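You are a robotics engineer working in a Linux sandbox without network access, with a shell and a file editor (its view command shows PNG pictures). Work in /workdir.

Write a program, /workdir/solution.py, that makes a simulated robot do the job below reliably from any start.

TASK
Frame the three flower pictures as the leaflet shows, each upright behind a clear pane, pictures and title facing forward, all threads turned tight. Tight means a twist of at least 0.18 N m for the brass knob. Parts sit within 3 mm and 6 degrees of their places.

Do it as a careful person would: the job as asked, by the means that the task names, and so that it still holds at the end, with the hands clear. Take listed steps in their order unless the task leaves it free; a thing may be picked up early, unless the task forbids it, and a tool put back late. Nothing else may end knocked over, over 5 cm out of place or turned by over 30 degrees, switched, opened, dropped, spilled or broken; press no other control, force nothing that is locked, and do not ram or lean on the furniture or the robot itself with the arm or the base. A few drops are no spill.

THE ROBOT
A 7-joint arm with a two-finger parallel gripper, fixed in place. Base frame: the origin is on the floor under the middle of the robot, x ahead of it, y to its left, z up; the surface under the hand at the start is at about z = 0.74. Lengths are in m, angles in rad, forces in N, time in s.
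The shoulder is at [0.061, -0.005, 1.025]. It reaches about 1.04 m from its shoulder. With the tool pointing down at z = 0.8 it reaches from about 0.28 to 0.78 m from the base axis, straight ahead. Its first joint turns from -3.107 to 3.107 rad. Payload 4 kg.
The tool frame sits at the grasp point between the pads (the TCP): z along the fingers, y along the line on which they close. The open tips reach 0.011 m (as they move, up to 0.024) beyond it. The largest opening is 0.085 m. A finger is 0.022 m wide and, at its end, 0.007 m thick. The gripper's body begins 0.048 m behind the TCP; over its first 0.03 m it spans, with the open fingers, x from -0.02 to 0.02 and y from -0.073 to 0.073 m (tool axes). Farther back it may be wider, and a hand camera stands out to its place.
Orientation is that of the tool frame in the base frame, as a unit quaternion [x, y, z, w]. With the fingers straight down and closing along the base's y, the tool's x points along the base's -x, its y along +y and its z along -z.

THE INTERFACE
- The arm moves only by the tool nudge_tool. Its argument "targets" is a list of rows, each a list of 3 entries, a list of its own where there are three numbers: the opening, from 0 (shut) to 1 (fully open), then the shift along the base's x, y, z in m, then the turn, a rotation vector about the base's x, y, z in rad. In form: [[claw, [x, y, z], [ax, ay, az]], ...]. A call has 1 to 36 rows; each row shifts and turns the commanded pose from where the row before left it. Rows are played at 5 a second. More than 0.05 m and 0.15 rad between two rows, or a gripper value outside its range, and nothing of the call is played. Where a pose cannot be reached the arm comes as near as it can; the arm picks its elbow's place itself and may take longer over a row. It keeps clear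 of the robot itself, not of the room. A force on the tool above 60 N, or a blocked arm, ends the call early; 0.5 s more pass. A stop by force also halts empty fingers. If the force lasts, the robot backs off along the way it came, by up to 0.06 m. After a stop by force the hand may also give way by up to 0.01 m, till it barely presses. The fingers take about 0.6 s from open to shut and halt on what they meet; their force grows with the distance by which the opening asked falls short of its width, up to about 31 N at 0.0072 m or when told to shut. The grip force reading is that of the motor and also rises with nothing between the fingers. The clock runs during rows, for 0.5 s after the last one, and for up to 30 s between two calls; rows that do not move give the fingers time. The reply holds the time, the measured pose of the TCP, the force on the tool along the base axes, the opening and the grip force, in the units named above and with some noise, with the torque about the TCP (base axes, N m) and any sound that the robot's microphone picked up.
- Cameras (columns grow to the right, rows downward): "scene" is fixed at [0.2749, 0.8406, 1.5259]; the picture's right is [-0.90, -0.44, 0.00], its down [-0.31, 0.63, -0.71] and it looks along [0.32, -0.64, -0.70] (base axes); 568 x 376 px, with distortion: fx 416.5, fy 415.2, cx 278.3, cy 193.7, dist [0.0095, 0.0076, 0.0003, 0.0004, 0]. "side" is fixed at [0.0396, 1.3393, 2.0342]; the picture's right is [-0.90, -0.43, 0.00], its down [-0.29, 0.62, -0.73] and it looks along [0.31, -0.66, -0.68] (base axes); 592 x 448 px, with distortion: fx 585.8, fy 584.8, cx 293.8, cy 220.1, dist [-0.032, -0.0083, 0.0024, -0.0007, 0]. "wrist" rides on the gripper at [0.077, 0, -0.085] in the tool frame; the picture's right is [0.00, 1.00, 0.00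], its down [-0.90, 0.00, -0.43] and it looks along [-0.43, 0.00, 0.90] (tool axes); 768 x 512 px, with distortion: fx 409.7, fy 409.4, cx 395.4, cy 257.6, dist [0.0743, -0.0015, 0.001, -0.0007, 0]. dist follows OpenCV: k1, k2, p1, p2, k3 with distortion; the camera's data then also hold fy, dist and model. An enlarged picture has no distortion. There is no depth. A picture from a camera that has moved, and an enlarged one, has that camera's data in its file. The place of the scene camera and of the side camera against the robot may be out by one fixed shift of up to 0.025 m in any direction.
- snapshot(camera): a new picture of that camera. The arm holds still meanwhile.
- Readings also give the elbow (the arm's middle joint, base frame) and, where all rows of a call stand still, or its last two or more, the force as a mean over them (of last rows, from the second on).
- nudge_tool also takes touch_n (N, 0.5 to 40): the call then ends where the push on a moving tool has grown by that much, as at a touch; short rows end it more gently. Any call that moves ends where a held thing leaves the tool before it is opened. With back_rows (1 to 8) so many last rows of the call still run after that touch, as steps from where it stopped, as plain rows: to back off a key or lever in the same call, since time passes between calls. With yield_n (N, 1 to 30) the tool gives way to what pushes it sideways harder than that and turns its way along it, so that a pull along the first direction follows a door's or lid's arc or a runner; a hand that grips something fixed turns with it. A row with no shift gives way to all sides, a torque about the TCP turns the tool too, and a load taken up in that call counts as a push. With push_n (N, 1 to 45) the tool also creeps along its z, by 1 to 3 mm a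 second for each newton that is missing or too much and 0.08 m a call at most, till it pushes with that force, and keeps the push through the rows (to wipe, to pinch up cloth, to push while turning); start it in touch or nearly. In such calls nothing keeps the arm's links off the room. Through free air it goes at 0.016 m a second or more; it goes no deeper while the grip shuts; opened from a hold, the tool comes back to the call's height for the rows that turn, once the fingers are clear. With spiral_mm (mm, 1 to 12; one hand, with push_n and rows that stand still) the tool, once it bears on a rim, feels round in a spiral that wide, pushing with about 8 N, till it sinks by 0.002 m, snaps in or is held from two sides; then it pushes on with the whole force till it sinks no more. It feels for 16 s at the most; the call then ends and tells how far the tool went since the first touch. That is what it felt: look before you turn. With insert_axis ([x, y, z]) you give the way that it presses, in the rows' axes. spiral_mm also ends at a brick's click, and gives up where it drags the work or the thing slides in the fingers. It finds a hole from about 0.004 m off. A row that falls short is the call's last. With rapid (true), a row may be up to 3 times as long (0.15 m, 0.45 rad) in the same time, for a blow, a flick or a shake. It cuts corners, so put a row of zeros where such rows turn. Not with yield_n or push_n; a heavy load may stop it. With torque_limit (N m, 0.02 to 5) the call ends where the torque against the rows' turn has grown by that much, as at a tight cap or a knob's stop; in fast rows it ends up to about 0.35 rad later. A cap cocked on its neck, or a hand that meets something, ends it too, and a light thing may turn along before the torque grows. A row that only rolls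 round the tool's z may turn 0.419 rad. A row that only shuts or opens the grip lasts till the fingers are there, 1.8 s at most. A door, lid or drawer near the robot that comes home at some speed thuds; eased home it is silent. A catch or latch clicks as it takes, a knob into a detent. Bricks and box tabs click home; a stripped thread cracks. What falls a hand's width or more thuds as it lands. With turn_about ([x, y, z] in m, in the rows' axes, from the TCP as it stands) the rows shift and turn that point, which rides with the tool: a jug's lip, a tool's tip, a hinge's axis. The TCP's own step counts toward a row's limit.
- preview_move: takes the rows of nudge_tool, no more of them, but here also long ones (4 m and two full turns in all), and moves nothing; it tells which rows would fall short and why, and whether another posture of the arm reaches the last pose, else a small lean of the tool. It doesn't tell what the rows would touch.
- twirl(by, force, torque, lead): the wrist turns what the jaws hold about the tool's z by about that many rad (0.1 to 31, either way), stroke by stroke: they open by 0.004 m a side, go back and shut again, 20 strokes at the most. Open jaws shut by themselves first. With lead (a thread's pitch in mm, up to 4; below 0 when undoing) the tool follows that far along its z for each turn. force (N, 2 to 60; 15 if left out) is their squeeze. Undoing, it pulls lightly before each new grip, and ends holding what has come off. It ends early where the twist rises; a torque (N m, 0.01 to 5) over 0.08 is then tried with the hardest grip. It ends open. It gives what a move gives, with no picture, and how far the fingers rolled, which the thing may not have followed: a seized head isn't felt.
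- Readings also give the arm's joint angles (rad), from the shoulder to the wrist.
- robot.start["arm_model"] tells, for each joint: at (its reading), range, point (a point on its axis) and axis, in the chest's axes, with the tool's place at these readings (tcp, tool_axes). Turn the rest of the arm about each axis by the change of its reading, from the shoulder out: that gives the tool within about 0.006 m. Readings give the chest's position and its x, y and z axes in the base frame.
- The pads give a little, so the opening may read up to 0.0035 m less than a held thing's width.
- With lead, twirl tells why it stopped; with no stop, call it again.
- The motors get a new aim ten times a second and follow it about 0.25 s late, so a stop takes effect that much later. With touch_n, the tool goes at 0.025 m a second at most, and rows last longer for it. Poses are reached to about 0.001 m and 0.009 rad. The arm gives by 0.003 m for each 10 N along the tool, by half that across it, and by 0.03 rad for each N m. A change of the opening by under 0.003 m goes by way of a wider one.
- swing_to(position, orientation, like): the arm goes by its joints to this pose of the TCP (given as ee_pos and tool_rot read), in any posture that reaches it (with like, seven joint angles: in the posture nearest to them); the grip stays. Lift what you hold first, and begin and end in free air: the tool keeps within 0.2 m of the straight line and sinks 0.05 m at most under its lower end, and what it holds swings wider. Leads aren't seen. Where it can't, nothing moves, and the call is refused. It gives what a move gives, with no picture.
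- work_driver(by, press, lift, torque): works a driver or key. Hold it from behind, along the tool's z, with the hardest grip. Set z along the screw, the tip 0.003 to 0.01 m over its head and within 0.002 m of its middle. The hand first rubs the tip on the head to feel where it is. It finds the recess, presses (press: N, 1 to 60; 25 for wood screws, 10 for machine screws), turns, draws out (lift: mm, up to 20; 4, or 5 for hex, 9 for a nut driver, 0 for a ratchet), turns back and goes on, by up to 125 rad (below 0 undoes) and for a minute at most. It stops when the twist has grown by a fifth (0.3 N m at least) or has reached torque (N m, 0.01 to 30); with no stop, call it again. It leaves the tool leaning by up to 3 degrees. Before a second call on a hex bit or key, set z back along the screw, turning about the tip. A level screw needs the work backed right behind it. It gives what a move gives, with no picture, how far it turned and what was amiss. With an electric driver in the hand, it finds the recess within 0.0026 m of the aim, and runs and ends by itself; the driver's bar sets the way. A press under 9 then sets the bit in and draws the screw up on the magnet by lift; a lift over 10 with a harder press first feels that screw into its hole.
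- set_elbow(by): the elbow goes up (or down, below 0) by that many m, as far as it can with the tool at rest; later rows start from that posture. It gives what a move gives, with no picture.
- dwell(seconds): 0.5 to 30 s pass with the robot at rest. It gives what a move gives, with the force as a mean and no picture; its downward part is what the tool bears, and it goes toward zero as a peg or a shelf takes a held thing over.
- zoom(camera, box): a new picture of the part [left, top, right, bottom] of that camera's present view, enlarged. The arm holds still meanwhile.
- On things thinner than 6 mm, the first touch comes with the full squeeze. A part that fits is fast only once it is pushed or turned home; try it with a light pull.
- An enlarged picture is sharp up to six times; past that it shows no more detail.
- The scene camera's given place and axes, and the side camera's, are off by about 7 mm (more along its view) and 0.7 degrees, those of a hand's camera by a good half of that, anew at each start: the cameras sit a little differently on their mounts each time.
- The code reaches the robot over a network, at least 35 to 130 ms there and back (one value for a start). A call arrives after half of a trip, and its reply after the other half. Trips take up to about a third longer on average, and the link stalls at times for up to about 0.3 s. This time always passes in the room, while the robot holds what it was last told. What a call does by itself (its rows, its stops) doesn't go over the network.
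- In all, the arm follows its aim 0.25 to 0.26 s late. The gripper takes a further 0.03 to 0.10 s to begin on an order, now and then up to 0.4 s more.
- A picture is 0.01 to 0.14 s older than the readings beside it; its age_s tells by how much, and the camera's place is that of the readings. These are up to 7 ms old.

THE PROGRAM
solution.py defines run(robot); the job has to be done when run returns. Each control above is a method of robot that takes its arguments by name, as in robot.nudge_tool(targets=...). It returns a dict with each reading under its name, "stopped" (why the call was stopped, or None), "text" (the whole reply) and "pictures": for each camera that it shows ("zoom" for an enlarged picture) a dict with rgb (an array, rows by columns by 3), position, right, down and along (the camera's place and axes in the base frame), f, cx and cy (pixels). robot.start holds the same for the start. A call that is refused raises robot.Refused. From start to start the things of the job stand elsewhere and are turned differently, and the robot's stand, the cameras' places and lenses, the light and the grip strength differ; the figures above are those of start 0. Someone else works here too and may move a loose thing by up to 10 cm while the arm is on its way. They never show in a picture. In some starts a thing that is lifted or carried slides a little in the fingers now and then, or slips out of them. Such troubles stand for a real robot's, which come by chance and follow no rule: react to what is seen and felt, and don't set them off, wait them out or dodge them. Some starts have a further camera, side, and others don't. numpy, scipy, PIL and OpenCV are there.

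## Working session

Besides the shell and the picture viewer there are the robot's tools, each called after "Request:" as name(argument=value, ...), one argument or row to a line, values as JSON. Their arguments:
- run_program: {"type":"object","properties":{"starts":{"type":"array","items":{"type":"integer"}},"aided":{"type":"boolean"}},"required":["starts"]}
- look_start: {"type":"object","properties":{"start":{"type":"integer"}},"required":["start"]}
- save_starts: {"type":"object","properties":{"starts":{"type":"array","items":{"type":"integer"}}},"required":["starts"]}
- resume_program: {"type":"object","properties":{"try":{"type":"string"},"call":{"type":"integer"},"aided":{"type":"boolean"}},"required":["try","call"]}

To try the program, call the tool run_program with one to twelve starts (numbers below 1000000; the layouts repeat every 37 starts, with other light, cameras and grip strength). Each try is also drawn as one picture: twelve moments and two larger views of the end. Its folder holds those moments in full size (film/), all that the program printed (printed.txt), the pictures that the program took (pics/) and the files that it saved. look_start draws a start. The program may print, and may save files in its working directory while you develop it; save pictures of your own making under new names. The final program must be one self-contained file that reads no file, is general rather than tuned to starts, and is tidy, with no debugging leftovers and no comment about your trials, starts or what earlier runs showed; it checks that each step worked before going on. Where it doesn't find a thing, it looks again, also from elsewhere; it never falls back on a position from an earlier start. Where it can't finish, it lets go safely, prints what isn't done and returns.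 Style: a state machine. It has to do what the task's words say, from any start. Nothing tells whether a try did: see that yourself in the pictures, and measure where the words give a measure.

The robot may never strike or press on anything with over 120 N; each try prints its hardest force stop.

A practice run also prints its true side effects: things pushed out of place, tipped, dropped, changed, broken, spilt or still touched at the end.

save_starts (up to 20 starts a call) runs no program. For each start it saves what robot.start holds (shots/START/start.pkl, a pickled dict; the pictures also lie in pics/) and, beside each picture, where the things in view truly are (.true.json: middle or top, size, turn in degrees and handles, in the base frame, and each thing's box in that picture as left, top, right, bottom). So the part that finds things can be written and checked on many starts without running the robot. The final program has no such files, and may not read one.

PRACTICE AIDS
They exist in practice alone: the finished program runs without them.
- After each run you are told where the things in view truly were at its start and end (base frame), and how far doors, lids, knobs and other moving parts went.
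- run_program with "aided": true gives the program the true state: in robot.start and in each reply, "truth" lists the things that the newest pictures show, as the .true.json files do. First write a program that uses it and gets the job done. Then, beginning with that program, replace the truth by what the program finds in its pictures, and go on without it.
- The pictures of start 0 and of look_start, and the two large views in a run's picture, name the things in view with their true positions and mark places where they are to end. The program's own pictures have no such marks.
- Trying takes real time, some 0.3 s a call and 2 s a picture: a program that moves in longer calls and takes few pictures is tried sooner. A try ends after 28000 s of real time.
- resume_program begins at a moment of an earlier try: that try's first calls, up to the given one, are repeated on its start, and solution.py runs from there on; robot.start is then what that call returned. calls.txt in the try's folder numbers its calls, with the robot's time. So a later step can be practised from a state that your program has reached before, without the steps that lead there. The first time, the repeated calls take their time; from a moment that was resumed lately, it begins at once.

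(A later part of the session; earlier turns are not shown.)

```bash
cd /workdir && cat src/b_shapes.py && cat t66.py
```

```text
# ---------------------------------------------------------------------------------- the hand

FULL_OPENING = 0.085
CAMERA = pose((0.0769, 0, -0.0845), np.column_stack([Y, unit(np.array([-0.902, 0, -0.431])),
                                                   unit(np.array([-0.431, 0, 0.902]))]))


def tip_reach(opening):
    """How far the finger tips stand beyond the TCP."""
    return np.sqrt(0.05715 ** 2 - (opening / 2 - 0.005) ** 2) - 0.0321


@functools.lru_cache(64)
def hand(opening, spare=0.0):
    """The gripper with its camera, in the tool frame, with room to spare round all but the finger tips."""
    tip, half, fingers, links = tip_reach(opening), opening / 2, [], []
    for s in (-1, 1):
        fingers += [(-0.011, 0.011, s * half, s * (half + 0.0075), tip - 0.038, tip),
                    (-0.009, 0.009, s * half, s * (half + 0.0135), tip - 0.040, tip - 0.007)]
        links += [(-0.020, 0.020, s * (half + 0.001 + spare), s * (half + 0.034), tip - 0.070, tip - 0.036)]
    knuckle = 0.062 + 0.165 * opening
    return Boxes.spanning(*fingers) + Boxes.spanning(
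        *links, (-0.020, 0.020, -knuckle, knuckle, -0.100, -0.047),
        (-0.038, 0.038, -0.038, 0.038, -0.260, -0.075),
        (-0.055, -0.031, -0.017, 0.017, -0.124, -0.084),
        (0.066, 0.099, -0.022, 0.022, -0.137, -0.087),
        (0.000, 0.079, -0.045, 0.045, -0.173, -0.137),
        (-0.055, 0.055, -0.055, 0.055, -0.370, -0.260)).grown(spare)


def finger_outline(opening):
    """The edges of the pads that the wrist camera sees, in the tool frame."""
    tip, half, lines = tip_reach(opening), opening / 2, []
    for s in (-1, 1):
        inner, outer = s * (half + 0.0015), s * (half + 0.0068)
        lines += [line((0.011, y, tip - 0.036), (0.011, y, tip - 0.008), 0.003) for y in (inner, outer)]
        lines += [line((x, inner + s * 0.001, z), (x, outer - s * 0.001, z), 0.0008)
                  for x, z in ((0.011, tip - 0.038), (0.0095, tip - 0.0015))]
        lines += [line((-0.011, s * half, tip - 0.02), (-0.011, s * half, tip - 0.006), 0.003),
                  line((-0.006, s * half, tip), (0.006, s * half, tip), 0.003)]
    return np.vstack(lines)


# ---------------------------------------------------------------------------------- board, foot and leaflet

@dataclass(eq=False)
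class Shape:
    outline: np.ndarray
    solid: Boxes


def stand_spans(stands, half_length, height):
    return [(x - 0.008, x + 0.008, y - half_length, y + half_length, 0, height) for x, y in stands]


def tops(spans):
    return np.vstack([rectangle(*span[:4], span[5]) for span in spans])


BOARD_SPAN = (-0.230, 0.110, -0.410, 0.410)
TABLE_LEVEL = -0.012
GROUND = Boxes.spanning((-0.8, 0.8, -1, 1, -0.2, TABLE_LEVEL), (*BOARD_SPAN, -0.1, 0))
TALL_STANDS = [(-0.18, 0.27), (-0.07, 0.34), (0.04, 0.26), (-0.04, -0.29), (0.015, -0.29), (0.07, -0.29)]
LOW_STANDS = [(-0.18, 0.10)]
STAND_SPANS = stand_spans(TALL_STANDS, 0.045, 0.014) + stand_spans(LOW_STANDS, 0.040, 0.007)
STANDS = Boxes.spanning(*STAND_SPANS)
BOARD_EDGE = rectangle(*BOARD_SPAN, -0.0003, 0.01)
BOARD = Shape(np.vstack([BOARD_EDGE, tops(STAND_SPANS)]), NO_BOXES)

FOOT_SPAN = (-0.0498, 0.0338, -0.1695, 0.1695)
ROD_Y, ROD_TOP, PIN_Y, PIN_TOP, ROD_RADIUS = 0.144, 0.158, 0.048, 0.090, 0.003
RODS = [(s * y, top) for s in (-1, 1) for y, top in ((ROD_Y, ROD_TOP), (PIN_Y, PIN_TOP))]
SLOT_X = -0.038
RIB_SPANS = [(s * 0.0157, s * 0.020, -0.16, 0.16, 0.02, 0.0257) for s in (-1, 1)] \
    + [(SLOT_X - 0.006, SLOT_X + 0.006, -0.04, 0.04, 0.02, 0.026)]
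FOOT_BODY = Boxes.spanning((*FOOT_SPAN, 0, 0.02), *RIB_SPANS,
                           *[(-ROD_RADIUS, ROD_RADIUS, y - ROD_RADIUS, y + ROD_RADIUS, 0, top) for y, top in RODS])
PLAIN_FOOT = Shape(np.vstack([rectangle(*FOOT_SPAN, 0.019)]
                             + [cylinder(0, y, 0.03, top - 0.01, ROD_RADIUS) for y, top in RODS]),
                   Boxes.spanning((*FOOT_SPAN, 0, 0.0188)))
FOOT = Shape(np.vstack([PLAIN_FOOT.outline, tops(RIB_SPANS)]
                       + [cylinder(0, y, top - 0.009, top - 0.002, ROD_RADIUS, 0.001) for y, top in RODS]
                       + [circle(np.array([0, y, top]), 0.002, 8) for y, top in RODS]), PLAIN_FOOT.solid)
PLAIN_FIXTURE = Shape(np.vstack([PLAIN_FOOT.outline, BOARD_EDGE]), FOOT.solid)
FIXTURE = Shape(np.vstack([FOOT.outline, BOARD.outline]), FOOT.solid)

LEAFLET_SPAN = (0.0, 0.297, -0.21, 0.21)    # x runs up the page from the middle of its lower edge
LEAFLET_LEAN = pose((0, 0, -0.005)) @ turn(Y, -60)
LEAFLET = Shape(rectangle(*LEAFLET_SPAN, 0, 0.01), Boxes.spanning((*LEAFLET_SPAN, -0.1, -0.001)))


# ---------------------------------------------------------------------------------- the parts

HALF_TURNS = [pose(), turn(Z, 180), turn(Y, 180), turn(X, 180)]


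@dataclass(eq=False)
class Grasp:
    tool: np.ndarray        # the tool's pose in the part's frame
    width: float
    tilt: float             # degrees between the fingers and the part's down, above 0 with the camera on top
    cost: float
    play: float = 0.016     # by which the fingers open wider than the part
    press: float = 0.0      # how much deeper the fingers go unless they touch what the part lies on

    @property
    def opening(self):
        return min(FULL_OPENING, self.width + self.play)


@dataclass(eq=False)
class Kind(Shape):
    name: str
    stuff: str
    size: np.ndarray
    grasps: list
    tilts: tuple            # pairs of tilt and cost for setting the part in; low where the camera sees its lower end
    alike: list             # the turns that leave the part as it is
    lies: list              # the turns in which it can lie on the board
    stands: list = ()       # where on the board it can stand in a slot instead
    slot_depth: float = 0.0
    fall: float = 0.0       # how far it may slide into its place when let go

    def tilt_cost(self, degrees, beyond=np.inf):
        return np.interp(degrees, *zip(*self.tilts), left=beyond, right=beyond)

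    @property
    def lower_end(self):
        return -self.size[2] / 2 * Z


def grasps_across(closing, width, points, depths=((0.007, 0.0), (0.003, 0.5)), step=5):
    """Grasps all round a closing axis: the pads reach by each depth beyond each point. Both come with a cost."""
    grasps = []
    for degrees, side in itertools.product(range(-180, 180, step), (1, -1)):
        rotation = turn(side * closing, degrees)[:3, :3] @ np.column_stack([np.cross(Z, side * closing),
                                                                            side * closing, -Z])
        tilt = round(np.degrees(np.arctan2(rotation[2, 0], -rotation[2, 2])))
        for (point, cost), (depth, extra) in itertools.product(points, depths):
            tool = pose(point - (tip_reach(width) - depth) * rotation[:, 2], rotation)
            grasps.append(Grasp(tool, width, tilt, cost + extra))
    return grasps


def block(name, stuff, size, outlines, **fields):
    return Kind(np.vstack(outlines), Boxes.of_size(size), name, stuff, np.array(size), **fields)


def sheet(name, stuff, width, height, margin=0.0, **fields):
    """A thin upright part, held by its side edges near the top. The print on its front leaves a margin."""
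    outline = cuboid((0.003, width, height), 0.003)
    outline[outline[:, 0] < -0.00149, 1] *= 1 - 2 * margin / width
    ends = (1, -1) if len(fields["alike"]) > 1 else (1,)
    points = [(end * (height / 2 - down) * Z, cost) for end in ends
              for down, cost in ((0.005, 0), (0.001, 0.4), (-0.002, 0.9))]
    return block(name, stuff, (0.003, width, height), [outline], grasps=grasps_across(Y, width, points, ((0.007, 0.0),)),
                 lies=[turn(Y, 90), turn(Y, -90)], **fields)


def knob():
    head, neck = 0.0126, 0.0075
    outline = np.vstack([circle(0.015 * Z, 0.006, 12), circle(0.0115 * Z, head, 24), circle(0.0025 * Z, head, 24),
                         circle(-0.015 * Z, neck), cylinder(0, 0, 0.0025, 0.0115, head, 0.003),
                         cylinder(0, 0, -0.015, -0.002, neck, 0.003)])
    spokes = Boxes.spanning(*[(-0.92 * r, 0.92 * r, -0.38 * r, 0.38 * r, z0, z1)
                              for r, z0, z1 in ((head, 0.0025, 0.0115), (neck, -0.015, 0.0145))])
    spins = [turn(Z, degrees) for degrees in range(0, 360, 30)]
    grasps = [Grasp(spin @ g.tool, g.width, g.tilt, g.cost) for spin in spins[:6]
              for g in grasps_across(Y, 0.025, [(0.006 * Z, 0)])]
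    return Kind(outline, spokes.at([turn(Z, degrees) for degrees in (0, 45, 90, 135)]), "knob", "brass",
                np.array([0.025, 0.025, 0.030]), grasps, tilts=((-20, 1.5), (-10, 0.3), (0, 0), (10, 0.3), (20, 1.5)),
                alike=spins, lies=[pose(), turn(Y, 72)])


POST_POINTS = [(z * Z, cost) for z, cost in ((0.042, 0), (0.02, 0.3), (0, 0.5), (-0.02, 0.3), (-0.042, 0))]
POST = block("post", "walnut", (0.028, 0.022, 0.114), alike=HALF_TURNS,
             lies=[pose(), turn(X, 90), turn(X, 90) @ turn(Z, 90)],
             grasps=grasps_across(Y, 0.022, POST_POINTS) + grasps_across(X, 0.028, POST_POINTS),
             tilts=((-50, 1.5), (-20, 0.7), (0, 0.2), (15, 0.2), (25, 0.8), (45, 0.8), (55, 0), (65, 0), (75, 0.8), (90, 2)),
             outlines=[cuboid((0.028, 0.014, 0.114), 0.002)] + [circle(s * 0.057 * Z, 0.0035) for s in (-1, 1)]
             + [line((x, y, -0.053), (x, y, 0.053), 0.003) for x in (-0.014, 0.014) for y in (-0.011, 0.011)])
TALL_SHEET = dict(width=0.081, height=0.112, stands=TALL_STANDS, slot_depth=0.014, fall=0.055,
                  tilts=((-45, 1.2), (-15, 0.6), (0, 0.4), (15, 0.2), (25, 0.2), (35, 1.5), (50, 1.5), (55, 0.2), (60, 0),
                         (70, 0.8), (90, 1.5)))
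FERN, ROSE, POPPY = (sheet(f"{name} picture", "card", alike=[pose()], margin=margin, **TALL_SHEET)
                     for name, margin in (("fern", 0.0002), ("rose", 0.0002), ("poppy", 0.0006)))
PANE = sheet("pane", "acrylic", alike=HALF_TURNS, **TALL_SHEET)
PLATE = sheet("title plate", "brass", 0.070, 0.022, alike=[pose()], stands=LOW_STANDS, slot_depth=0.007,
              tilts=((25, 2), (45, 0.5), (55, 0), (65, 0), (75, 1)))
RAIL_GRASPS = grasps_across(X, 0.032, [((0, y, 0.003), 12 * abs(y)) for y in (0, -0.03, 0.03, -0.06, 0.06)],
                            ((0.006, 0.0), (0.002, 0.2), (-0.002, 0.4), (-0.005, 1.0)))
RAIL = block("top rail", "walnut", (0.032, 0.324, 0.014), alike=HALF_TURNS[:2], lies=[pose()],
             grasps=[grasp for grasp in RAIL_GRASPS if hand(0.032)[:1].at(grasp.tool).corners()[..., 2].min() < 0.002],
             tilts=((-45, 3), (30, 3), (45, 1.5), (55, 0)),
             outlines=[cuboid((0.032, 0.324, 0.014), 0.003)] + [circle(np.array([0, s * ROD_Y, 0.007]), 0.0043) for s in (-1, 1)])
KNOB = knob()

# The pictures' fronts in 6 x 5 patches: warmth, then purple, from top to bottom and from one side to the middle.
FRONTS = {kind: np.take(front, (0, 1, 2, 1, 0), axis=2).transpose(1, 2, 0) / 10 for kind, front in (
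    (FERN, (((-3, -4, -8), (-3, -5, -7), (-3, -6, -6), (-3, -6, -6), (-3, -6, -5), (-2, -4, -3)),
            ((2, 0, -7), (2, -2, -6), (2, -4, -4), (1, -5, -4), (0, -5, -2), (1, -2, -1)))),
    (ROSE, (((3, 0, -1), (4, -1, 0), (4, -1, 0), (4, 1, -1), (4, 2, 1), (3, 2, -3)),
            ((-3, 4, 7), (-3, 9, 10), (-3, 9, 10), (-4, 3, 7), (-5, -9, -3), (-3, -6, -4)))),
    (POPPY, (((-8, 2, 4), (-7, 8, 7), (-4, 9, 8), (-7, -2, 8), (-7, -6, -6), (-6, -7, -6)),
             ((-2, -2, 0), (-1, 0, 5), (-2, 0, 6), (-2, -1, -1), (-2, -6, -2), (-1, -4, -4)))))}


@dataclass(eq=False)
class Place:
    """Where a part goes, in the foot's frame; entry is how far above it the part begins to engage."""
    kind: Kind
    pose: np.ndarray
    entry: float

    def seats(self, target, where):
        """Whether a part at this pose has gone in; a knob has once it sits on its thread."""
        return np.all(np.abs(where - target)[:3, 3] < (0.003, 0.003, 0.008 if self.kind is KNOB else 0.003))


BAYS = (0.096, 0.0, -0.096)     # from the viewer's left
PLACES = ([Place(POST, pose((0, y, 0.077)), top - 0.02) for y, top in sorted(RODS, reverse=True)]
          + [Place(kind, pose((0.0065, y, 0.076)), 0.114) for kind, y in zip((FERN, ROSE, POPPY), BAYS)]
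          + [Place(PANE, pose((-0.0065, y, 0.076)), 0.114) for y in BAYS]
          + [Place(RAIL, pose((0, 0, 0.141)), ROD_TOP - 0.134)]
          + [Place(KNOB, pose((0, s * ROD_Y, 0.163)), ROD_TOP - 0.148) for s in (1, -1)]
          + [Place(PLATE, pose((SLOT_X, 0, 0.031)), 0.006)])


exec(open('dev/lib.py').read())
QUIET=1
def brass_share(view, where, blockers, tint):
    y = np.linspace(-0.033, 0.033, 23)
    points = apply(where, np.array([(x, v, z) for v in y for x, z in [(0, 0.011)] + [(-0.0015, z) for z in np.arange(-0.0105, 0.011, 0.003)]]))
    points = points[view.sees(points, blockers + view.hand + PLATE.solid.grown(-0.0002).at(where))]
    if len(points) < 10: return 0.0
    yellow = np.float32(tint[2] - view.log @ TINTS[:, 2] > 0.12)
    cover = view.cover(PLATE.solid.at(where))
    gap = cv2.distanceTransform(1 - cover, cv2.DIST_L2, 3)
    ring = (gap > 2.5) & (gap < 6)
    return float(view.sample(yellow, view.project(points)[None]).mean() - 1.5*yellow[ring].mean())
cases=pickle.load(open('dev/plate_cases.pkl','rb'))
out={}
for c in cases:
    S=loads(c['state']); r=S['room']; v=View(c['pic'],c['mount'],c['opening']); t=S['transfer']; B=r.blockers(t.part); tag=f"{c['run'][1:3]}/{c['run'][9:]}"
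    if c['what']=='held':
        J=Job.__new__(Job); J.__dict__.update(S); J.arm=v
        h,sh=J.fit_held(v); sc=lambda h: brass_share(v,v.tool@h,B,r.tint)
        cand=[(sc(a),b,a) for a,b in J.slides(v)]; best=max(cand,key=lambda x:x[0]+.3*x[1]); old=max(cand,key=lambda x:x[1])
        e=lambda a: off(J.held,a,J.held@pose(PLATE.lower_end))
        print(tag,c['n'],'t',t.grasp.tilt,f'known {sc(J.held):.2f} | fit {sc(h):.2f} {sh:.2f}',e(h),f'| best {best[0]:.2f} {best[1]:.2f}',e(best[2]) if J.differs(best[2]) else '',f'| old {old[0]:.2f}' if J.differs(old[2]) else '')
    else:
        if c['what']=='seen': w,sh=r.refit(t.part,v)
        else: w,sh=r.fit_upright(PLATE,t.target,[v],t.part)
        out.setdefault(c['what'],[]).append(f"{tag}:{brass_share(v,w,B,r.tint):.2f}/{sh:.2f}")
for k,v in out.items(): print(k,' '.join(v))
```

```bash
cd /workdir && cat src/d_arm.py && sed -n 1,140p src/c_vision.py
```

```text
# ---------------------------------------------------------------------------------- the arm

FORWARD = np.diag([1.0, -1.0, -1.0])    # fingers down, the camera on the side away from the robot

JOINT_AXES = np.array([Z, Y, -Z, Y, -Z, Y, -Z])
FULL_RANGE = np.array([2.1, 2.15, 3.0, 2.53, 3.0, 2.04, 3.05])      # the upper arm keeps off what stands behind the shoulder
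EASY_RANGE = np.array([1.9, 1.5, 1.4, 2.53, 2.4, 2.04, 3.0])
ALOFT_RANGE = np.array([(-1.3, 0.25, 0, 1.25, -2.4, -1.2, -2.6), (1.3, 0.25, 0, 1.25, 2.4, 1.2, 2.6)])


class Setback(Exception):
    """A step that did not work; the job looks again and tries anew."""


class NoWay(Setback):
    """A pose to which no free way was found."""


def berth(body, obstacles, *ends):
    """The gap to keep on a way between these poses."""
    gap = min(0.02, 0.7 * body.at(ends).gap(obstacles))
    return min(gap, 1.5 * gap - 0.0005)


class Arm:
    def __init__(self, robot):
        self.robot = robot
        self.read(robot.start)
        self.claw = self.opening
        self.mount = np.zeros(6)
        self.offsets = []
        self.last_view = None
        self.safe_ground = NO_BOXES     # over which a load is best carried
        self.wary = False           # set once the arm has met something where it expected free air
        model, chest = robot.start["arm_model"], np.array(robot.start["chest position"])
        shoulder, elbow, wrist = (np.array(model["point"][i]) for i in (1, 3, 5))
        self.shoulder = chest + np.array([*model["point"][0][:2], shoulder[2]])
        self.upper_arm, self.forearm = np.linalg.norm(elbow - shoulder), np.linalg.norm(wrist - elbow)
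        self.hand_length = np.linalg.norm(model["tcp"] - wrist)
        self.lengths = (0, self.upper_arm, 0, self.forearm, 0, self.hand_length, 0)

    def read(self, reply):
        self.reply = reply
        self.pose = pose(reply["ee_pos"], Rotation.from_quat(reply["tool_rot"]).as_matrix())
        self.opening = float(np.clip(reply["opening"], 0, FULL_OPENING))
        return reply.get("stopped")

    def look(self):
        """A picture of the wrist camera, placed in the frame of the arm's own readings."""
        picture = self.robot.snapshot(camera="wrist")["pictures"]["wrist"]
        view = View(picture, self.mount, self.opening)
        self.offsets.append(self.pose[:3, 3] - view.tool[:3, 3])
        view.given = shifted(view.given, np.median(self.offsets, axis=0))
        self.last_view = view
        return view

    # The arm's joints and reach, to about a centimetre.

    @property
    def joints(self):
        return np.array(self.reply["joint angles"])

    def links(self, joints):
        """The poses of the seven links' far ends, the last being the tool's."""
        poses = [pose(self.shoulder)]
        for by, axis, length in zip(joints + (0, 0, 0, 0, 0, 0, np.pi), JOINT_AXES, self.lengths):
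            poses.append(poses[-1] @ twist(np.r_[0, 0, 0, by * axis]) @ pose(length * Z))
        return np.array(poses[1:])

    def postures(self, tool):
        """The two sets of joint angles that reach a pose with the elbow on top, the less wound one first."""
        wrist = tool[:3, 3] - self.hand_length * tool[:3, 2] - self.shoulder
        elbow = np.arccos(np.clip((wrist @ wrist - self.upper_arm ** 2 - self.forearm ** 2)
                                  / (2 * self.upper_arm * self.forearm), -1, 1))
        lean = np.arctan2(np.hypot(*wrist[:2]), wrist[2]) \
            - np.arctan2(self.forearm * np.sin(elbow), self.upper_arm + self.forearm * np.cos(elbow))
        joints = np.array([np.arctan2(wrist[1], wrist[0]), lean, 0, elbow, 0, 0, 0])
        rest = self.links(joints)[3, :3, :3].T @ tool[:3, :3]
        joints[4:] = -np.arctan2(rest[1, 2], rest[0, 2]), np.arccos(np.clip(rest[2, 2], -1, 1)), -np.arctan2(-rest[2, 1], rest[2, 0])
        flipped = np.r_[joints[:4], joints[4:] * (1, -1, 1) - np.pi * np.sign(joints[4:]) * (1, 0, 1)]
        return sorted((joints, flipped), key=lambda option: np.max(np.abs(option[4:]) / EASY_RANGE[4:]))

    def course(self, poses):
        """The joint angles at each of these poses, if the arm follows them; it takes the least motion for each step."""
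        joints, course = self.joints, []
        for before, after in itertools.pairwise([self.pose, *poses]):
            step = np.r_[after[:3, 3] - before[:3, 3], turn_between(before, after)]
            count = int(np.linalg.norm(step * (5, 5, 5, 1, 1, 1)) / 0.08) + 1
            for _ in range(count):
                links = self.links(joints)
                axes = np.einsum("nij,nj->ni", links[:, :3, :3], JOINT_AXES)
                levers = links[-1, :3, 3] - np.vstack([self.shoulder, links[:-1, :3, 3]])
                joints = joints + np.linalg.lstsq(np.c_[np.cross(axes, levers), axes].T, step / count, rcond=None)[0]
            course.append(joints)
        return np.array(course)

    def keeps_within(self, poses, limits, obstacles):
        """Whether in following these poses the joints stay within the limits and the forearm clear of the obstacles."""
        course, forearm = self.course(poses), Boxes.spanning((-0.05, 0.05, -0.05, 0.05, -self.forearm - 0.06, -0.06))
        return np.all(np.abs(course) < limits) and forearm.at([self.links(joints)[3] for joints in course]).clear_of(obstacles, 0.005)

    def strain(self, tools):
        """For an array of poses: about 0 where they are easy, more near the arm's limits, endless beyond them."""
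        wrist = tools[..., :3, 3] - self.hand_length * tools[..., :3, 2] - self.shoulder
        span, radius = np.linalg.norm(wrist, axis=-1), np.linalg.norm(wrist[..., :2], axis=-1)
        cosine = (span ** 2 + self.forearm ** 2 - self.upper_arm ** 2) / (2 * span * self.forearm)
        slope = (np.arctan2(wrist[..., 2], radius) - np.arccos(np.clip(cosine, -1, 1)))[..., None]
        outward = unit(wrist * (1, 1, 0))
        forearm = outward * np.cos(slope) + Z * np.sin(slope)
        bend = np.arccos(np.clip(np.sum(forearm * tools[..., :3, 2], -1), -1, 1))
        roll = np.arccos(np.clip(np.sum(tools[..., :3, 0] * unit(outward + Z), -1), -1, 1))
        longest = self.upper_arm + self.forearm
        margin = np.min([(span - 0.262) / 0.05, (longest - 0.012 - span) / 0.03, (radius - 0.22) / 0.05,
                         (1.92 - bend) / 0.3], axis=0)
        return np.where(margin > 0, np.clip(1 - margin, 0, 1) + 0.8 * np.clip(roll - 1.5, 0, None), np.inf)

    # Moves.

    def rows(self, poses, step=0.045, swing=0.14):
        rows, before = [], self.pose
        for after in poses:
            shift, spin = after[:3, 3] - before[:3, 3], turn_between(before, after)
            count = int(max(1, np.ceil(np.linalg.norm(shift) / step), np.ceil(np.linalg.norm(spin) / swing)))
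            rows += [self.row(shift / count, spin / count)] * count
            before = after
        return rows

    def row(self, shift=(0, 0, 0), spin=(0, 0, 0)):
        return [float(np.clip(self.claw / FULL_OPENING, 0, 1)), [float(v) for v in shift], [float(v) for v in spin]]

    def play(self, rows, **options):
        """Gives why the rows ended early, or None."""
        for first in range(0, len(rows), 36):
            stopped = self.read(self.robot.nudge_tool(targets=rows[first:first + 36], **options))
            if stopped:
                return stopped
        return None

    def can_follow(self, poses):
        picked = np.unique(np.linspace(0, len(poses) - 1, 36).round().astype(int))
        rows = self.rows([poses[i] for i in picked], step=4, swing=4)
        try:
            return "fall short" not in self.robot.preview_move(targets=rows)["text"]
        except self.robot.Refused:
            return False

    def go(self, poses, step=0.045):
        """Through free air, along straight lines, as far as the arm gets."""
        stopped = self.play(self.rows(poses, step) + [self.row()], **(dict(touch_n=15) if self.wary else {}))
        if stopped:
            self.wary |= "left the tool" not in stopped
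            raise Setback(f"the arm was {stopped}")

    def move(self, *poses, step=0.045):
        self.go(poses, step)
        self.expect(poses[-1])

    def expect(self, tool):
        if distance(self.pose, tool) > 0.008 or angle(self.pose, tool) > 0.06:
            raise Setback("the arm fell short")

    def aimed(self, tool, point):
        """The pose that puts a point of the tool frame where tool would; turns within the joints' play are left out."""
        if angle(self.pose, tool) > 0.012:
            return tool
        return shifted(self.pose, apply(tool, point) - apply(self.pose, point))

    def feel(self, tool, force, step=0.005, point=np.zeros(3)):
        """Goes slowly to a pose, and tells whether it met something on the way."""
        met = bool(self.play(self.rows([self.aimed(tool, point)], step), touch_n=force))
        if not met:
            self.expect(tool)
        return met

    def close_in(self, tool, back, stops, point=np.zeros(3)):
        """Feels towards tool from the direction back and aims anew at each stop, so that no joint has to reverse."""
        return any(self.feel(shifted(tool, stop * back), 6, point=point) for stop in stops)

    def grip(self, opening):
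        self.claw = opening
        self.play([self.row()] * 2)

    def roll(self, by, step=0.4, shift=np.zeros(3), **options):
        """Turns the tool about its own z; gives why that ended early, or None."""
        count = int(np.ceil(abs(by) / step))
        return self.play([self.row(shift / count, self.pose[:3, 2] * by / count)] * count, **options)

    @property
    def wrist_angle(self):
        return self.joints[6]

    def swing_through(self, postures, tools):
        """Goes by the joints to each of these poses, in about these postures; tells whether the arm accepted them all."""
        try:
            for joints, tool in zip(postures, tools):
                if self.read(self.robot.swing_to(position=tool[:3, 3].tolist(), like=joints.tolist(),
                                                 orientation=Rotation.from_matrix(tool[:3, :3]).as_quat().tolist())):
                    raise Setback("the arm was stopped while it swung round")
        except self.robot.Refused:
            return False
        return True

    def swing(self, goal):
        """Goes by the joints to these angles, in as few stages as the arm accepts, or as far as it does."""
        for stages in (1, 2, 4):
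            postures = np.linspace(self.joints, goal, stages + 1)[1:]
            if self.swing_through(postures, [self.links(joints)[-1] for joints in postures]):
                return

    def rise(self, obstacles=NO_BOXES, load=NO_BOXES):
        """Raises the whole arm about the shoulder, till the hand and its load can swing above everything."""
        body, height = self.body(load), 0.06 + np.linalg.norm(load.corners(), axis=2).max(initial=0)
        for lift in (0, 0.04, 0.08, 0.12):
            start = shifted(self.pose, lift * Z - self.shoulder)
            wrist = start[:3, 3] - self.hand_length * start[:3, 2]
            start = shifted(start, -max(np.linalg.norm(wrist) + 0.03 - self.upper_arm - self.forearm, 0) * unit(wrist * (1, 1, 0)))
            out = start[:3, 3]
            degrees = np.degrees(np.arcsin(min(0.9, height / np.linalg.norm(out))) - np.arcsin(unit(out)[2]))
            poses = [shifted(self.pose, s * (out + self.shoulder - self.pose[:3, 3])) for s in np.linspace(0, 1, 3 + int(50 * lift))[1:]]
            poses += [shifted(turn(unit(np.cross(out, Z)), by) @ start, self.shoulder) for by in np.arange(2, degrees + 2, 2)]
            if degrees <= 0 and not lift:
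                return
            if body.at(poses).clear_of(obstacles, berth(body, obstacles, self.pose)):
                self.go(poses[1::2])
                break
        if self.pose[2, 3] < self.shoulder[2] + height - 0.05:
            raise NoWay("the arm cannot rise")

    def body(self, load):
        return hand(max(self.claw, self.opening)) + load

    def way(self, goal, joints, obstacles, load):
        """A low free way to goal along which the joints would turn evenly to these angles: its cost, postures and poses."""
        start, body = self.joints, self.body(load)
        first, last = (np.r_[end[:3, 3] - tool[:3, 3], turn_between(tool, end)]
                       for end, tool in ((self.pose, self.links(start)[-1]), (goal, self.links(joints)[-1])))
        s = np.linspace(0, 1, 2 * int(np.max(np.abs(joints - start) * (18, 16, 8, 16, 8, 10, 8))) + 15)[1:, None]
        along = s * s * (3 - 2 * s)
        postures = start + along * (joints - start)
        tools = np.array([pose(tool[:3, 3] + error[:3], rotation_of(error[3:]) @ tool[:3, :3])
                          for tool, error in zip((self.links(p)[-1] for p in postures), first + along * (last - first))])
        outward, options = unit((tools[:, :3, 3] - self.shoulder) * (1, 1, 0)), []
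        for rise, pull in itertools.product((0, 0.03, 0.06, 0.1, 0.15, 0.22), (0, 0.06, -0.06, 0.1, 0.14)):
            poses = tools.copy()
            poses[:, :3, 3] += 4 * s * (1 - s) * (rise * Z - pull * outward)
            lengths = np.linalg.norm(np.diff(poses[:, :2, 3], axis=0), axis=1)
            risk = 0 if load is NO_BOXES else lengths @ (1.8 - 1.5 * self.safe_ground.hold(poses[1:, :3, 3]))
            options.append((rise + abs(pull) + risk, poses))
        margin = berth(body, obstacles, self.pose, goal)
        for cost, poses in sorted(options, key=lambda option: option[0]):
            if np.isfinite(self.strain(poses)).all() and body.at(poses).clear_of(obstacles, margin):
                return cost, postures[1::2], poses[1::2]
        return np.inf, [], []

    def nearest_first(self, postures):
        return sorted(postures, key=lambda joints: np.abs(joints - self.joints).sum())

    def outsets(self, goal, obstacles, load):
        """Brings the arm into one posture after the other for going on to goal, and gives the joints' limits from each.

        A load is swung low where that can be done, the empty hand high above everything.
        """
        postures = self.postures(goal)
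        yield postures, EASY_RANGE
        for joints in self.nearest_first(postures) if load is not NO_BOXES else ():
            stages = [items[::-3][::-1] for items in self.way(goal, joints, obstacles, load)[1:]]
            if len(stages[0]) and np.all(np.abs(joints) < FULL_RANGE):
                done = self.swing_through(*stages)
                note("low swing", done, len(stages[0]), joints, self.joints)
                yield self.nearest_first(postures), FULL_RANGE
        for joints in (*postures, np.zeros(7)):
            self.rise(obstacles, load)
            self.swing(np.clip(joints, *ALOFT_RANGE))
            note("aloft") if load is not NO_BOXES else 0
            yield self.nearest_first(postures), FULL_RANGE

    def travel(self, goal, obstacles, load=NO_BOXES, then=()):
        """Goes to goal round the obstacles, in a posture from which the poses in then can be followed."""
        for postures, limits in self.outsets(goal, obstacles, load):
            ways = (self.way(goal, joints, obstacles, load) for joints in postures)
            if load is not NO_BOXES:
                ways = sorted([self.way(goal, self.course([goal])[0], obstacles, load), *ways], key=lambda way: way[0])
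            for _, _, way in ways:
                if len(way) and self.keeps_within([*way, *then], limits, obstacles) and self.can_follow([*way, *then]):
                    return self.move(*way)
        raise NoWay("there is no way for the arm")


# ---------------------------------------------------------------------------------- pictures

class View:
    """A picture with its camera. Views of one camera share the array with its mounting error."""

    def __init__(self, picture, mount, opening=None):
        self.rgb = np.asarray(picture["rgb"])
        self.log = cv2.GaussianBlur(np.log(self.rgb.astype(np.float32) + 12), (0, 0), 0.7)
        self.layers = [self.log]    # an edge counts where it shows in each of them
        self.given = pose(picture["position"], np.column_stack([picture[k] for k in ("right", "down", "along")]))
        self.focal = np.array([picture["f"], picture.get("fy", picture["f"])])
        self.centre = np.array([picture["cx"], picture["cy"]])
        self.dist = picture.get("dist", np.zeros(5))
        self.size = np.array(self.rgb.shape[1::-1])
        self.mount = mount
        self.opening = opening      # of the fingers in a picture of the wrist camera

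    @property
    def tool(self):
        return self.given @ inverse(CAMERA)

    @property
    def hand(self):
        return NO_BOXES if self.opening is None else hand(self.opening, 0.002).grown(0.0003).at(self.tool)

    @property
    def pose(self):
        return self.given @ twist(self.mount)

    @property
    def eye(self):
        return self.pose[:3, 3]

    def pixels(self, local):
        """Where points given in the camera's frame show."""
        x, y = np.clip(local[:, :2] / np.maximum(local[:, 2:], 1e-3), -2, 2).T
        k1, k2, p1, p2, k3 = self.dist
        r = x * x + y * y
        scale = 1 + r * (k1 + r * (k2 + r * k3))
        return self.centre + self.focal * np.column_stack([x * scale + 2 * p1 * x * y + p2 * (r + 2 * x * x),
                                                           y * scale + 2 * p2 * x * y + p1 * (r + 2 * y * y)])

    def project(self, points):
        return self.pixels(apply(inverse(self.pose), points))

    def rays(self, pixels):
        """The directions in which these pixels look."""
        local = np.c_[(pixels - self.centre) / self.focal, np.ones(len(pixels))]
        for _ in range(5):
            local[:, :2] += (pixels - self.pixels(local)) / self.focal
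        return local @ self.pose[:3, :3].T

    def inside(self, pixels, border=4):
        return np.all((pixels > border) & (pixels < self.size - 1 - border), axis=1)

    def moved_to(self, tool):
        """The wrist camera's view from another pose of the tool, for telling what it would show."""
        view = copy.copy(self)
        view.given = tool @ CAMERA
        return view

    def joined(self, other):
        """The view with only those edges that the other has at the same pixels, as of a thing that rides with the camera."""
        view = copy.copy(self)
        view.layers = self.layers + other.layers
        return view

    def sees(self, points, boxes=NO_BOXES):
        seen = self.inside(self.project(points)) & ((points - self.eye) @ self.pose[:3, 2] > 0.02)
        seen[seen] = ~boxes.hide(self.eye, points[seen])
        return seen

    def cover(self, boxes):
        """The mask of the pixels that the boxes cover."""
        mask = np.zeros(self.rgb.shape[:2], np.uint8)
        local = apply(inverse(self.pose), boxes.corners())
        pixels = self.pixels(local[local[..., 2].min(1) > 0.005].reshape(-1, 3))
        for corners in np.round(pixels).astype(np.int32).reshape(-1, 8, 2):
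            cv2.fillConvexPoly(mask, cv2.convexHull(corners), 1)
        return mask

    def sample(self, image, pixels):
        grid = pixels.astype(np.float32)
        return cv2.remap(image, grid[..., 0], grid[..., 1], cv2.INTER_LINEAR, borderMode=cv2.BORDER_REPLICATE)

    def edges_near(self, pixels, normals, reach):
        """For each pixel, how far along its normal the best edge lies, and how strong it is."""
        steps = np.arange(-np.ceil(reach) - 1, np.ceil(reach) + 1.1, 0.5)
        across = pixels[:, None] + steps[:, None] * normals[:, None]
        along = (normals[:, ::-1] * (1, -1))[:, None]
        profile = np.array([sum(self.sample(layer, across + k * along) for k in range(-2, 3)) / 5 for layer in self.layers])
        slope = profile[:, :, 2:] - profile[:, :, :-2]
        grey = slope.mean(3, keepdims=True)
        strength = np.linalg.norm(grey + 2 * (slope - grey), axis=3).min(0)
        before, here, after = strength[:, :-2], strength[:, 1:-1], strength[:, 2:]
        merit = ((here > before) & (here >= after)) * here * np.exp(-(steps[2:-2] / reach) ** 2)
        best = (np.arange(len(pixels)), merit.argmax(1))
        before, here, after = before[best], here[best], after[best]
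        offset = steps[2:-2][best[1]] + 0.25 * (before - after) / np.minimum(before - 2 * here + after, -1e-6)
        return offset, here * (merit[best] > 0)


DIRECTIONS = 12     # of edges in a picture that are told apart
UNSEEN = 0.3        # the support for an edge where a view does not show it


def stroke(direction, half):
    """A small picture of a straight line through its middle."""
    image, reach = np.zeros((2 * half + 1,) * 2, np.uint8), half * np.array([np.cos(direction), np.sin(direction)])
    return cv2.line(image, *(np.round(half + s * reach).astype(int) for s in (-1, 1)), 1)


class EdgeMap:
    """The straight edges of one view, outside the known things, for a quick and rough test of many poses."""

    def __init__(self, view, known):
        self.view, covered = view, view.cover(view.hand.grown(0.002) + known) > 0
        image, strengths, crests = 2 * view.log - view.log.mean(2, keepdims=True), [], []
        rightward, downward = (cv2.Sobel(image, -1, dx, 1 - dx, scale=1 / 8) for dx in (1, 0))
        for direction in np.arange(DIRECTIONS) * np.pi / DIRECTIONS:
            along = np.float32(stroke(direction, 4))
            slope = cv2.filter2D(cv2.addWeighted(downward, np.cos(direction), rightward, -np.sin(direction), 0), -1, along / along.sum())
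            strengths.append(cv2.sqrt(cv2.transform(slope * slope, np.ones((1, 3)))))
            crests.append(strengths[-1] >= cv2.dilate(strengths[-1], stroke(direction + np.pi / 2, 2)))
        least, self.maps = 0.9 * functools.reduce(np.maximum, strengths), np.empty((DIRECTIONS, *covered.shape), np.float16)
        for layer, strength, crest in zip(self.maps, strengths, crests):
            marks = np.clip(strength / 0.04 - 0.2, 0, 1) * (crest & (strength > least))
            layer[:] = cv2.blur(cv2.dilate(marks, np.ones((5, 5))), (3, 3))
        self.maps[:, covered] = self.maps[:, [0, -1]] = self.maps[:, :, [0, -1]] = UNSEEN
        finder = cv2.createLineSegmentDetector()
        found = [finder.detect(np.uint8(np.clip(128 + 200 * (tint - np.median(tint)), 0, 255)))[0]
                 for tint in np.moveaxis(view.log @ TINTS[:, :2] * (0.6, 1), 2, 0)]
        ends = np.vstack([np.empty((0, 2, 2))] + [pieces.reshape(-1, 2, 2) for pieces in found if pieces is not None])
        column, row = np.clip(ends.mean(1), 0, view.size - 1).astype(int).T
        self.pieces = ends[(np.linalg.norm(ends[:, 1] - ends[:, 0], axis=1) > 25) & ~covered[row, column]]

    def support(self, starts, stops):
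        """From 0 to 1 for each straight line in space: how much of it lies on edges."""
        a, b = self.view.project(starts), self.view.project(stops)
        direction = np.round(np.arctan2(*(b - a).T[::-1]) * DIRECTIONS / np.pi).astype(int) % DIRECTIONS
```

```bash
cd /workdir && cp -r src old/src_024 && cat dev/lib.py && cat dev/harness.py && cat dev/run2.py && cat ev.sh && sed -n 200,275p src/c_vision.py
```

```text
import glob,sys,json,os,pickle,time
for f in sorted(glob.glob('/workdir/src/*.py')): exec(compile(open(f).read(),f,'exec'))
np.set_printoptions(precision=3,suppress=True,linewidth=200)
def shot(s):
    st=pickle.load(open(f'/workdir/shots/{s}/start.pkl','rb'))
    T={}
    for c in ('scene','side','wrist'):
        p=f'/workdir/shots/{s}/pics/000_{c}.true.json'
        if os.path.exists(p):
            for x in json.load(open(p))['things']: T[(x['name'],tuple(x['centre']))]=x
    return st,list(T.values())
exec(open('/workdir/dev/truth.py').read())
exec(open('/workdir/dev/harness.py').read())
def runlog(run):
    d=pickle.load(open(f'/workdir/runs/{run}/dev.pkl','rb')); return d
def tool_of(r): return pose(r['ee_pos'],Rotation.from_quat(r['tool_rot']).as_matrix())
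def runviews(run,mount,cam='wrist'):
    """call number -> View"""
    d=runlog(run); fs=sorted((f for f in glob.glob(f'/workdir/runs/{run}/pics/*_{cam}.json') if not os.path.basename(f).startswith('000')),key=lambda f:int(os.path.basename(f).split('_')[0]))
    calls=[c for c in d['log'] if (c[1]=='snapshot' and c[2]['camera']==cam) or (cam=='zoom' and c[1]=='zoom')]; out={}
    for f,c in zip(fs[len(fs)-len(calls):],calls):
        j=json.load(open(f)); j['rgb']=cv2.imread(f[:-4]+'png')[...,::-1].copy(); r=[x[3] for x in d['log'] if x[0]<c[0] and 'ee_pos' in x[3]][-1]; t=tool_of(r)
        out[c[0]]=View(j,mount,float(np.clip(r['opening'],0,.085))); out[c[0]].ee=t; out[c[0]].reply=r; out[c[0]].truth=c[3].get('truth')
    if cam=='wrist':
        b=np.median([v.ee[:3,3]-(v.given@inverse(CAMERA))[:3,3] for v in out.values()],axis=0)
        for v in out.values(): v.given=shifted(v.given,b)
    return out
def state(run,n):
    s=runlog(run)['saved']; k=max(k for k in s if k<=n); return loads(s[k][1])
def draw(v,sh,F,sc=1,others=NO_BOXES,im=None,col=(0,255,0)):
    if im is None: im=cv2.resize(v.rgb,None,fx=sc,fy=sc,interpolation=cv2.INTER_CUBIC)
    for u in visible_outline(v,sh.outline,F,others+v.hand+sh.solid.grown(-.0004).at(F))[1]: cv2.circle(im,tuple(np.round(((u+.5)*sc-.5)*16).astype(int)),14,col,-1,cv2.LINE_AA,4)
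    return im
def save(im,f='/workdir/pics/m.png'): cv2.imwrite(f,np.ascontiguousarray(im[...,::-1]))
def grid(ims,cols):
    ims=list(ims)+[np.zeros_like(ims[0])]*(-len(ims)%cols); return np.vstack([np.hstack(ims[i:i+cols]) for i in range(0,len(ims),cols)])

def cviews(s,mount):
    S=pickle.load(open(f'/workdir/dev/C{s}.pkl','rb')); vs=[View(S[k],mount,0.0) for k in 'abcdef']
    o=np.median([S[k]['p']-v.tool[:3,3] for k,v in zip('abcdef',vs)],axis=0)
    vs.append(View(S['start']['wrist'],mount,.085))
    for v in vs: v.given=shifted(v.given,o)
    return pose(S['O'],S['Y']),S['truth'],vs

def endstate(run):
    s=runlog(run)['saved']; return loads(s[max(s)][1])
def survey_set(run):
    S=endstate(run); V=runviews(run,S['arm'].mount); T=shot(int(run.split('start')[1]))[1]; r=S['room']
    return S,r,list(V.values()),true_parts(T,r.board)
LOUD=0
# ---- dev harness (not part of the final program)
import pickle, io, time, traceback
np.set_printoptions(precision=3, suppress=True, linewidth=220)
def off(a, b, frame=None):
    f = a if frame is None else frame
    c = inverse(f) @ b @ inverse(a) @ f
    if frame is not None and distance(frame, a) > 0.13: c[:3, 3] = (b[:3, 3] - a[:3, 3]) @ f[:3, :3]
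    return "[" + " ".join(f"{v:.1f}" for v in c[:3, 3] * 1e3) + " | " + " ".join(f"{v:.0f}" for v in turn_between(pose(), c) * 1e3) + "]"
SPY = None; QUIET = 0
def note(*a):
    print(f"#{SPY.n} t{SPY.t:.0f}" if SPY else "", *[f"{v:.3f}" if isinstance(v, float) else str(v).replace("\n", " | ") for v in a], file=SPY.file if SPY else None, flush=True) if not QUIET else 0
class Spy:
    def __init__(s, robot, n=0):
        s.r, s.n, s.t, s.log, s.Refused, s.start, s.truth = robot, n, 0, [], robot.Refused, robot.start, robot.start.get('truth')
        s.file = open('notes.txt', 'w')
    def __getattr__(s, name):
        def call(**kw):
            s.n += 1
            try: r = getattr(s.r, name)(**kw)
            except s.Refused as e:
                note('REFUSED', name, str(e)[:150]); s.n -= 1; raise
            s.t = r.get('time', s.t)
            if r.get('pictures') and r.get('truth'): s.truth = r['truth']
            s.log.append((s.n, name, kw, {k: v for k, v in r.items() if k != 'pictures'}))
            if name == 'preview_move' and 'fall short' in r['text']: note('PREVIEW', r['text'][:200])
            for l in r['text'].split('\n'):
                if any(w in l for w in ('sound', 'heard', 'crack', 'click', 'thud', 'microphone')): note('SOUND', l)
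            if name == 'set_elbow': note('ELBOW', r['elbow'], r['joint angles'], r['ee_pos'], r['text'][:100])
            return r
        return call
NAMED = {'POST': POST, 'PANE': PANE, 'PLATE': PLATE, 'RAIL': RAIL, 'KNOB': KNOB, **{f'PIC{i}': p for i, p in enumerate((FERN, ROSE, POPPY))}, **{f'PL{i}': p for i, p in enumerate(PLACES)}}
def dumps(x):
    f = io.BytesIO(); p = pickle.Pickler(f)
    def pid(o):
        if isinstance(o, Spy): return 'robot'
        if isinstance(o, type) and o.__name__ in globals() and globals()[o.__name__] is o and o.__module__ == Job.__module__: return 'class ' + o.__name__
        return next((k for k, v in NAMED.items() if v is o), None)
    p.persistent_id = pid; p.dump(x); return f.getvalue()
def loads(b, robot=None):
    u = pickle.Unpickler(io.BytesIO(b))
    u.persistent_load = lambda k: robot if k == 'robot' else globals()[k[6:]] if k.startswith('class ') else NAMED[k]
    return u.load()
LOUD=0
def true_report(job):
    T=SPY.start.get('truth')
    if not T: return
    F=true_fixture(T); r=job.room; note('board err',off(F,r.board)); tp=true_parts(T,F)
    for p in r.parts:
        q=min((q for q in tp if q.kind is p.kind),key=lambda q:distance(q.pose,p.pose),default=None)
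        if q is None or distance(q.pose,p.pose)>.002: note('   ERR',p.kind.name,q and ((p.pose[:3,3]-q.pose[:3,3])@F[:3,:3]*1e3).round(1))
def run(robot):
    global SPY
    SPY = Spy(robot); job = Job(SPY); saved = {}; state = job.locate; first = True; t0=time.time()
    if globals().get('ONLY'): keep=[PLACES[i] for i in ONLY]
    try:
        while state:
            name = state.__name__
            if SPY.t > globals().get('LIMIT', 1700): note('TIME LIMIT'); break
            if name == 'choose' and first:
                first = False; true_report(job)
                if globals().get('SURVEY_ONLY'): break
                if globals().get('ONLY'):
                    Room.missing=(lambda all_: lambda s: Counter(p.kind for p in all_) - globals().get('SKIPPED', Counter()) - Counter(p.kind for p in s.parts))(list(PLACES)); PLACES[:] = keep
                    if 10 not in ONLY or 11 not in ONLY: globals()['early_move']=lambda *a: None
            views, job.views, lv, job.arm.last_view = job.views, [], job.arm.last_view, None
            saved[SPY.n] = (name, dumps(job.__dict__)); job.views, job.arm.last_view = views, lv
            if name not in ('screw','grasp','insert','align','release','verify','approach'): note('==', name, f'real {time.time()-t0:.0f} cpu {time.process_time():.0f} mem {__import__("resource").getrusage(0).ru_maxrss>>10}')
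            try: state = state()
            except (Setback, robot.Refused) as e:
                note('SETBACK in', name, e)
                if job.held is not None or name in ('grasp',): SPY.snapshot(camera='scene')
                state = job.after(e)
    except Exception:
        print(traceback.format_exc())
    job.views = []; job.arm.last_view = None
    saved[SPY.n] = ('end', dumps(job.__dict__))
    pickle.dump(dict(saved=saved, log=SPY.log), open('dev.pkl', 'wb'))
#!/bin/bash
# events of a run, compact
grep -E "INJECTED|SETBACK|SKIP| plan |fallen |TIME|low swing|aloft|dragged|touch|REFUSED" runs/$1/notes.txt | sed -E 's/np\.(float64|True_|False_)//g; s/array//g; s/; the commanded pose.*//; s/ picture//; s/ +/ /g' | awk -v a=${2:-0} -v b=${3:-99999} '{n=substr($1,2)+0; if(n>=a&&n<=b) print}' | grep -v "plan post" | cut -c1-${4:-150}
    spread: how far it may be from start, as three shifts and three turns in frame (its own if
    left out). reaches: how far edges are looked for, in m, round by round. With mount_spread the
    mounting error of the views' camera is fitted too. Gives the pose and the share of the visible
    outline that lies on an edge, for that one of the shape's axes along which it is least.
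    """
    frame = start if frame is None else frame
    mount = views[0].mount
    scale = np.r_[spread, np.broadcast_to(mount_spread, 6)]
    state, first_mount, share = np.zeros(12), mount.copy(), 0.0

    def placed():
        return frame @ twist(state[:6] * scale[:6]) @ inverse(frame) @ start

    for reach in reaches:
        where = placed()
        boxes = others + shape.solid.grown(-0.0004).at(where)
        rows, misses, limits, found, holds = [], [], [], [], []
        sights = [(view, shape.outline, where, boxes + view.hand, 1) for view in views]
        if np.any(mount_spread):
            sights += [(view, finger_outline(view.opening), view.tool, NO_BOXES, 0)
                       for view in views if view.opening and view.opening > 0.02]
        for view, outline, at, blockers, moving in sights:
            points, pixels, normals, size = visible_outline(view, outline, at, blockers)
            if len(points) < 4:
                continue
            offset, strength = view.edges_near(pixels, normals, max(2.0, reach / np.median(size)))
            slope = np.column_stack([np.sum((view.project(points + 1e-5 * axis) - pixels) * normals, 1)
                                     for axis in (X, Y, Z)]) * size[:, None] / 1e-5
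            row = []
            for origin, sign in ((frame, moving), (view.pose, -1)):
                row += [sign * slope @ origin[:3, :3], sign * np.cross(points - origin[:3, 3], slope) @ origin[:3, :3]]
            rows.append(np.hstack(row) * scale)
            misses.append(offset * size)
            limits.append(np.maximum(size, 0.0005))
            found.append(strength > 0.035)
            holds.append(moving * (slope @ where[:3, :3]) ** 2)
        if not rows:
            return where, 0.0
        rows, misses, limits, found, holds = map(np.concatenate, (rows, misses, limits, found, holds))
        step = np.zeros(12)
        for softness in np.geomspace(reach, reach / 4, 6):
            left = misses - rows @ step
            weight = found / (1 + (left / np.maximum(softness, 0.4 * limits)) ** 2) ** 2 / (2 * limits) ** 2
            step = np.linalg.solve(rows.T @ (rows * weight[:, None]) + np.eye(12), rows.T @ (weight * misses) - state)
        state += step
        mount[:] = first_mount + state[6:] * scale[6:]
        on_edge = found & (np.abs(misses - rows @ step) < 1.2 * limits)
        share = float(np.min((on_edge @ holds + 4 * on_edge.mean()) / (holds.sum(0) + 4)))
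    return placed(), share


def best_share(shape, where, views, others):
    """The share of the outline that lies on edges, in the best of the views that show most of the shape."""
    points = apply(where, shape.outline[:, :3])
    return max((fit_outline(shape, where, [view], [0.0005] * 3 + [0] * 3, [0.001], others)[1]
                for view in views if view.sees(points, view.hand).mean() > 0.8), default=0.0)


TINTS = np.array([[1 / 3, 1, 1], [1 / 3, 0, -2], [1 / 3, -1, 1]], np.float32)   # log RGB to light, warmth, purple


def plane(frame, height, middle, reach, cell):
    """A grid of points on a level plane: rows run along the frame's x and columns along its y."""
    xs, ys = (m + cell * np.arange(-round(r / cell), round(r / cell) + 1) for m, r in zip(middle, reach))
    return apply(frame, np.stack(np.broadcast_arrays(xs[:, None], ys, height), -1))


def tints_at(view, points, blockers=NO_BOXES):
    """The tints that a view shows at a grid of points, and where it shows them."""
    pixels = view.project(points.reshape(-1, 3))
    seen = view.inside(pixels).reshape(points.shape[:-1])
    pixels = pixels.reshape(*points.shape[:-1], 2)
    seen &= view.sample(view.cover(view.hand.grown(0.002) + blockers), pixels) == 0
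    return view.sample(view.log, pixels) @ TINTS, seen & ((points - view.eye) @ view.pose[:3, 2] > 0)
```

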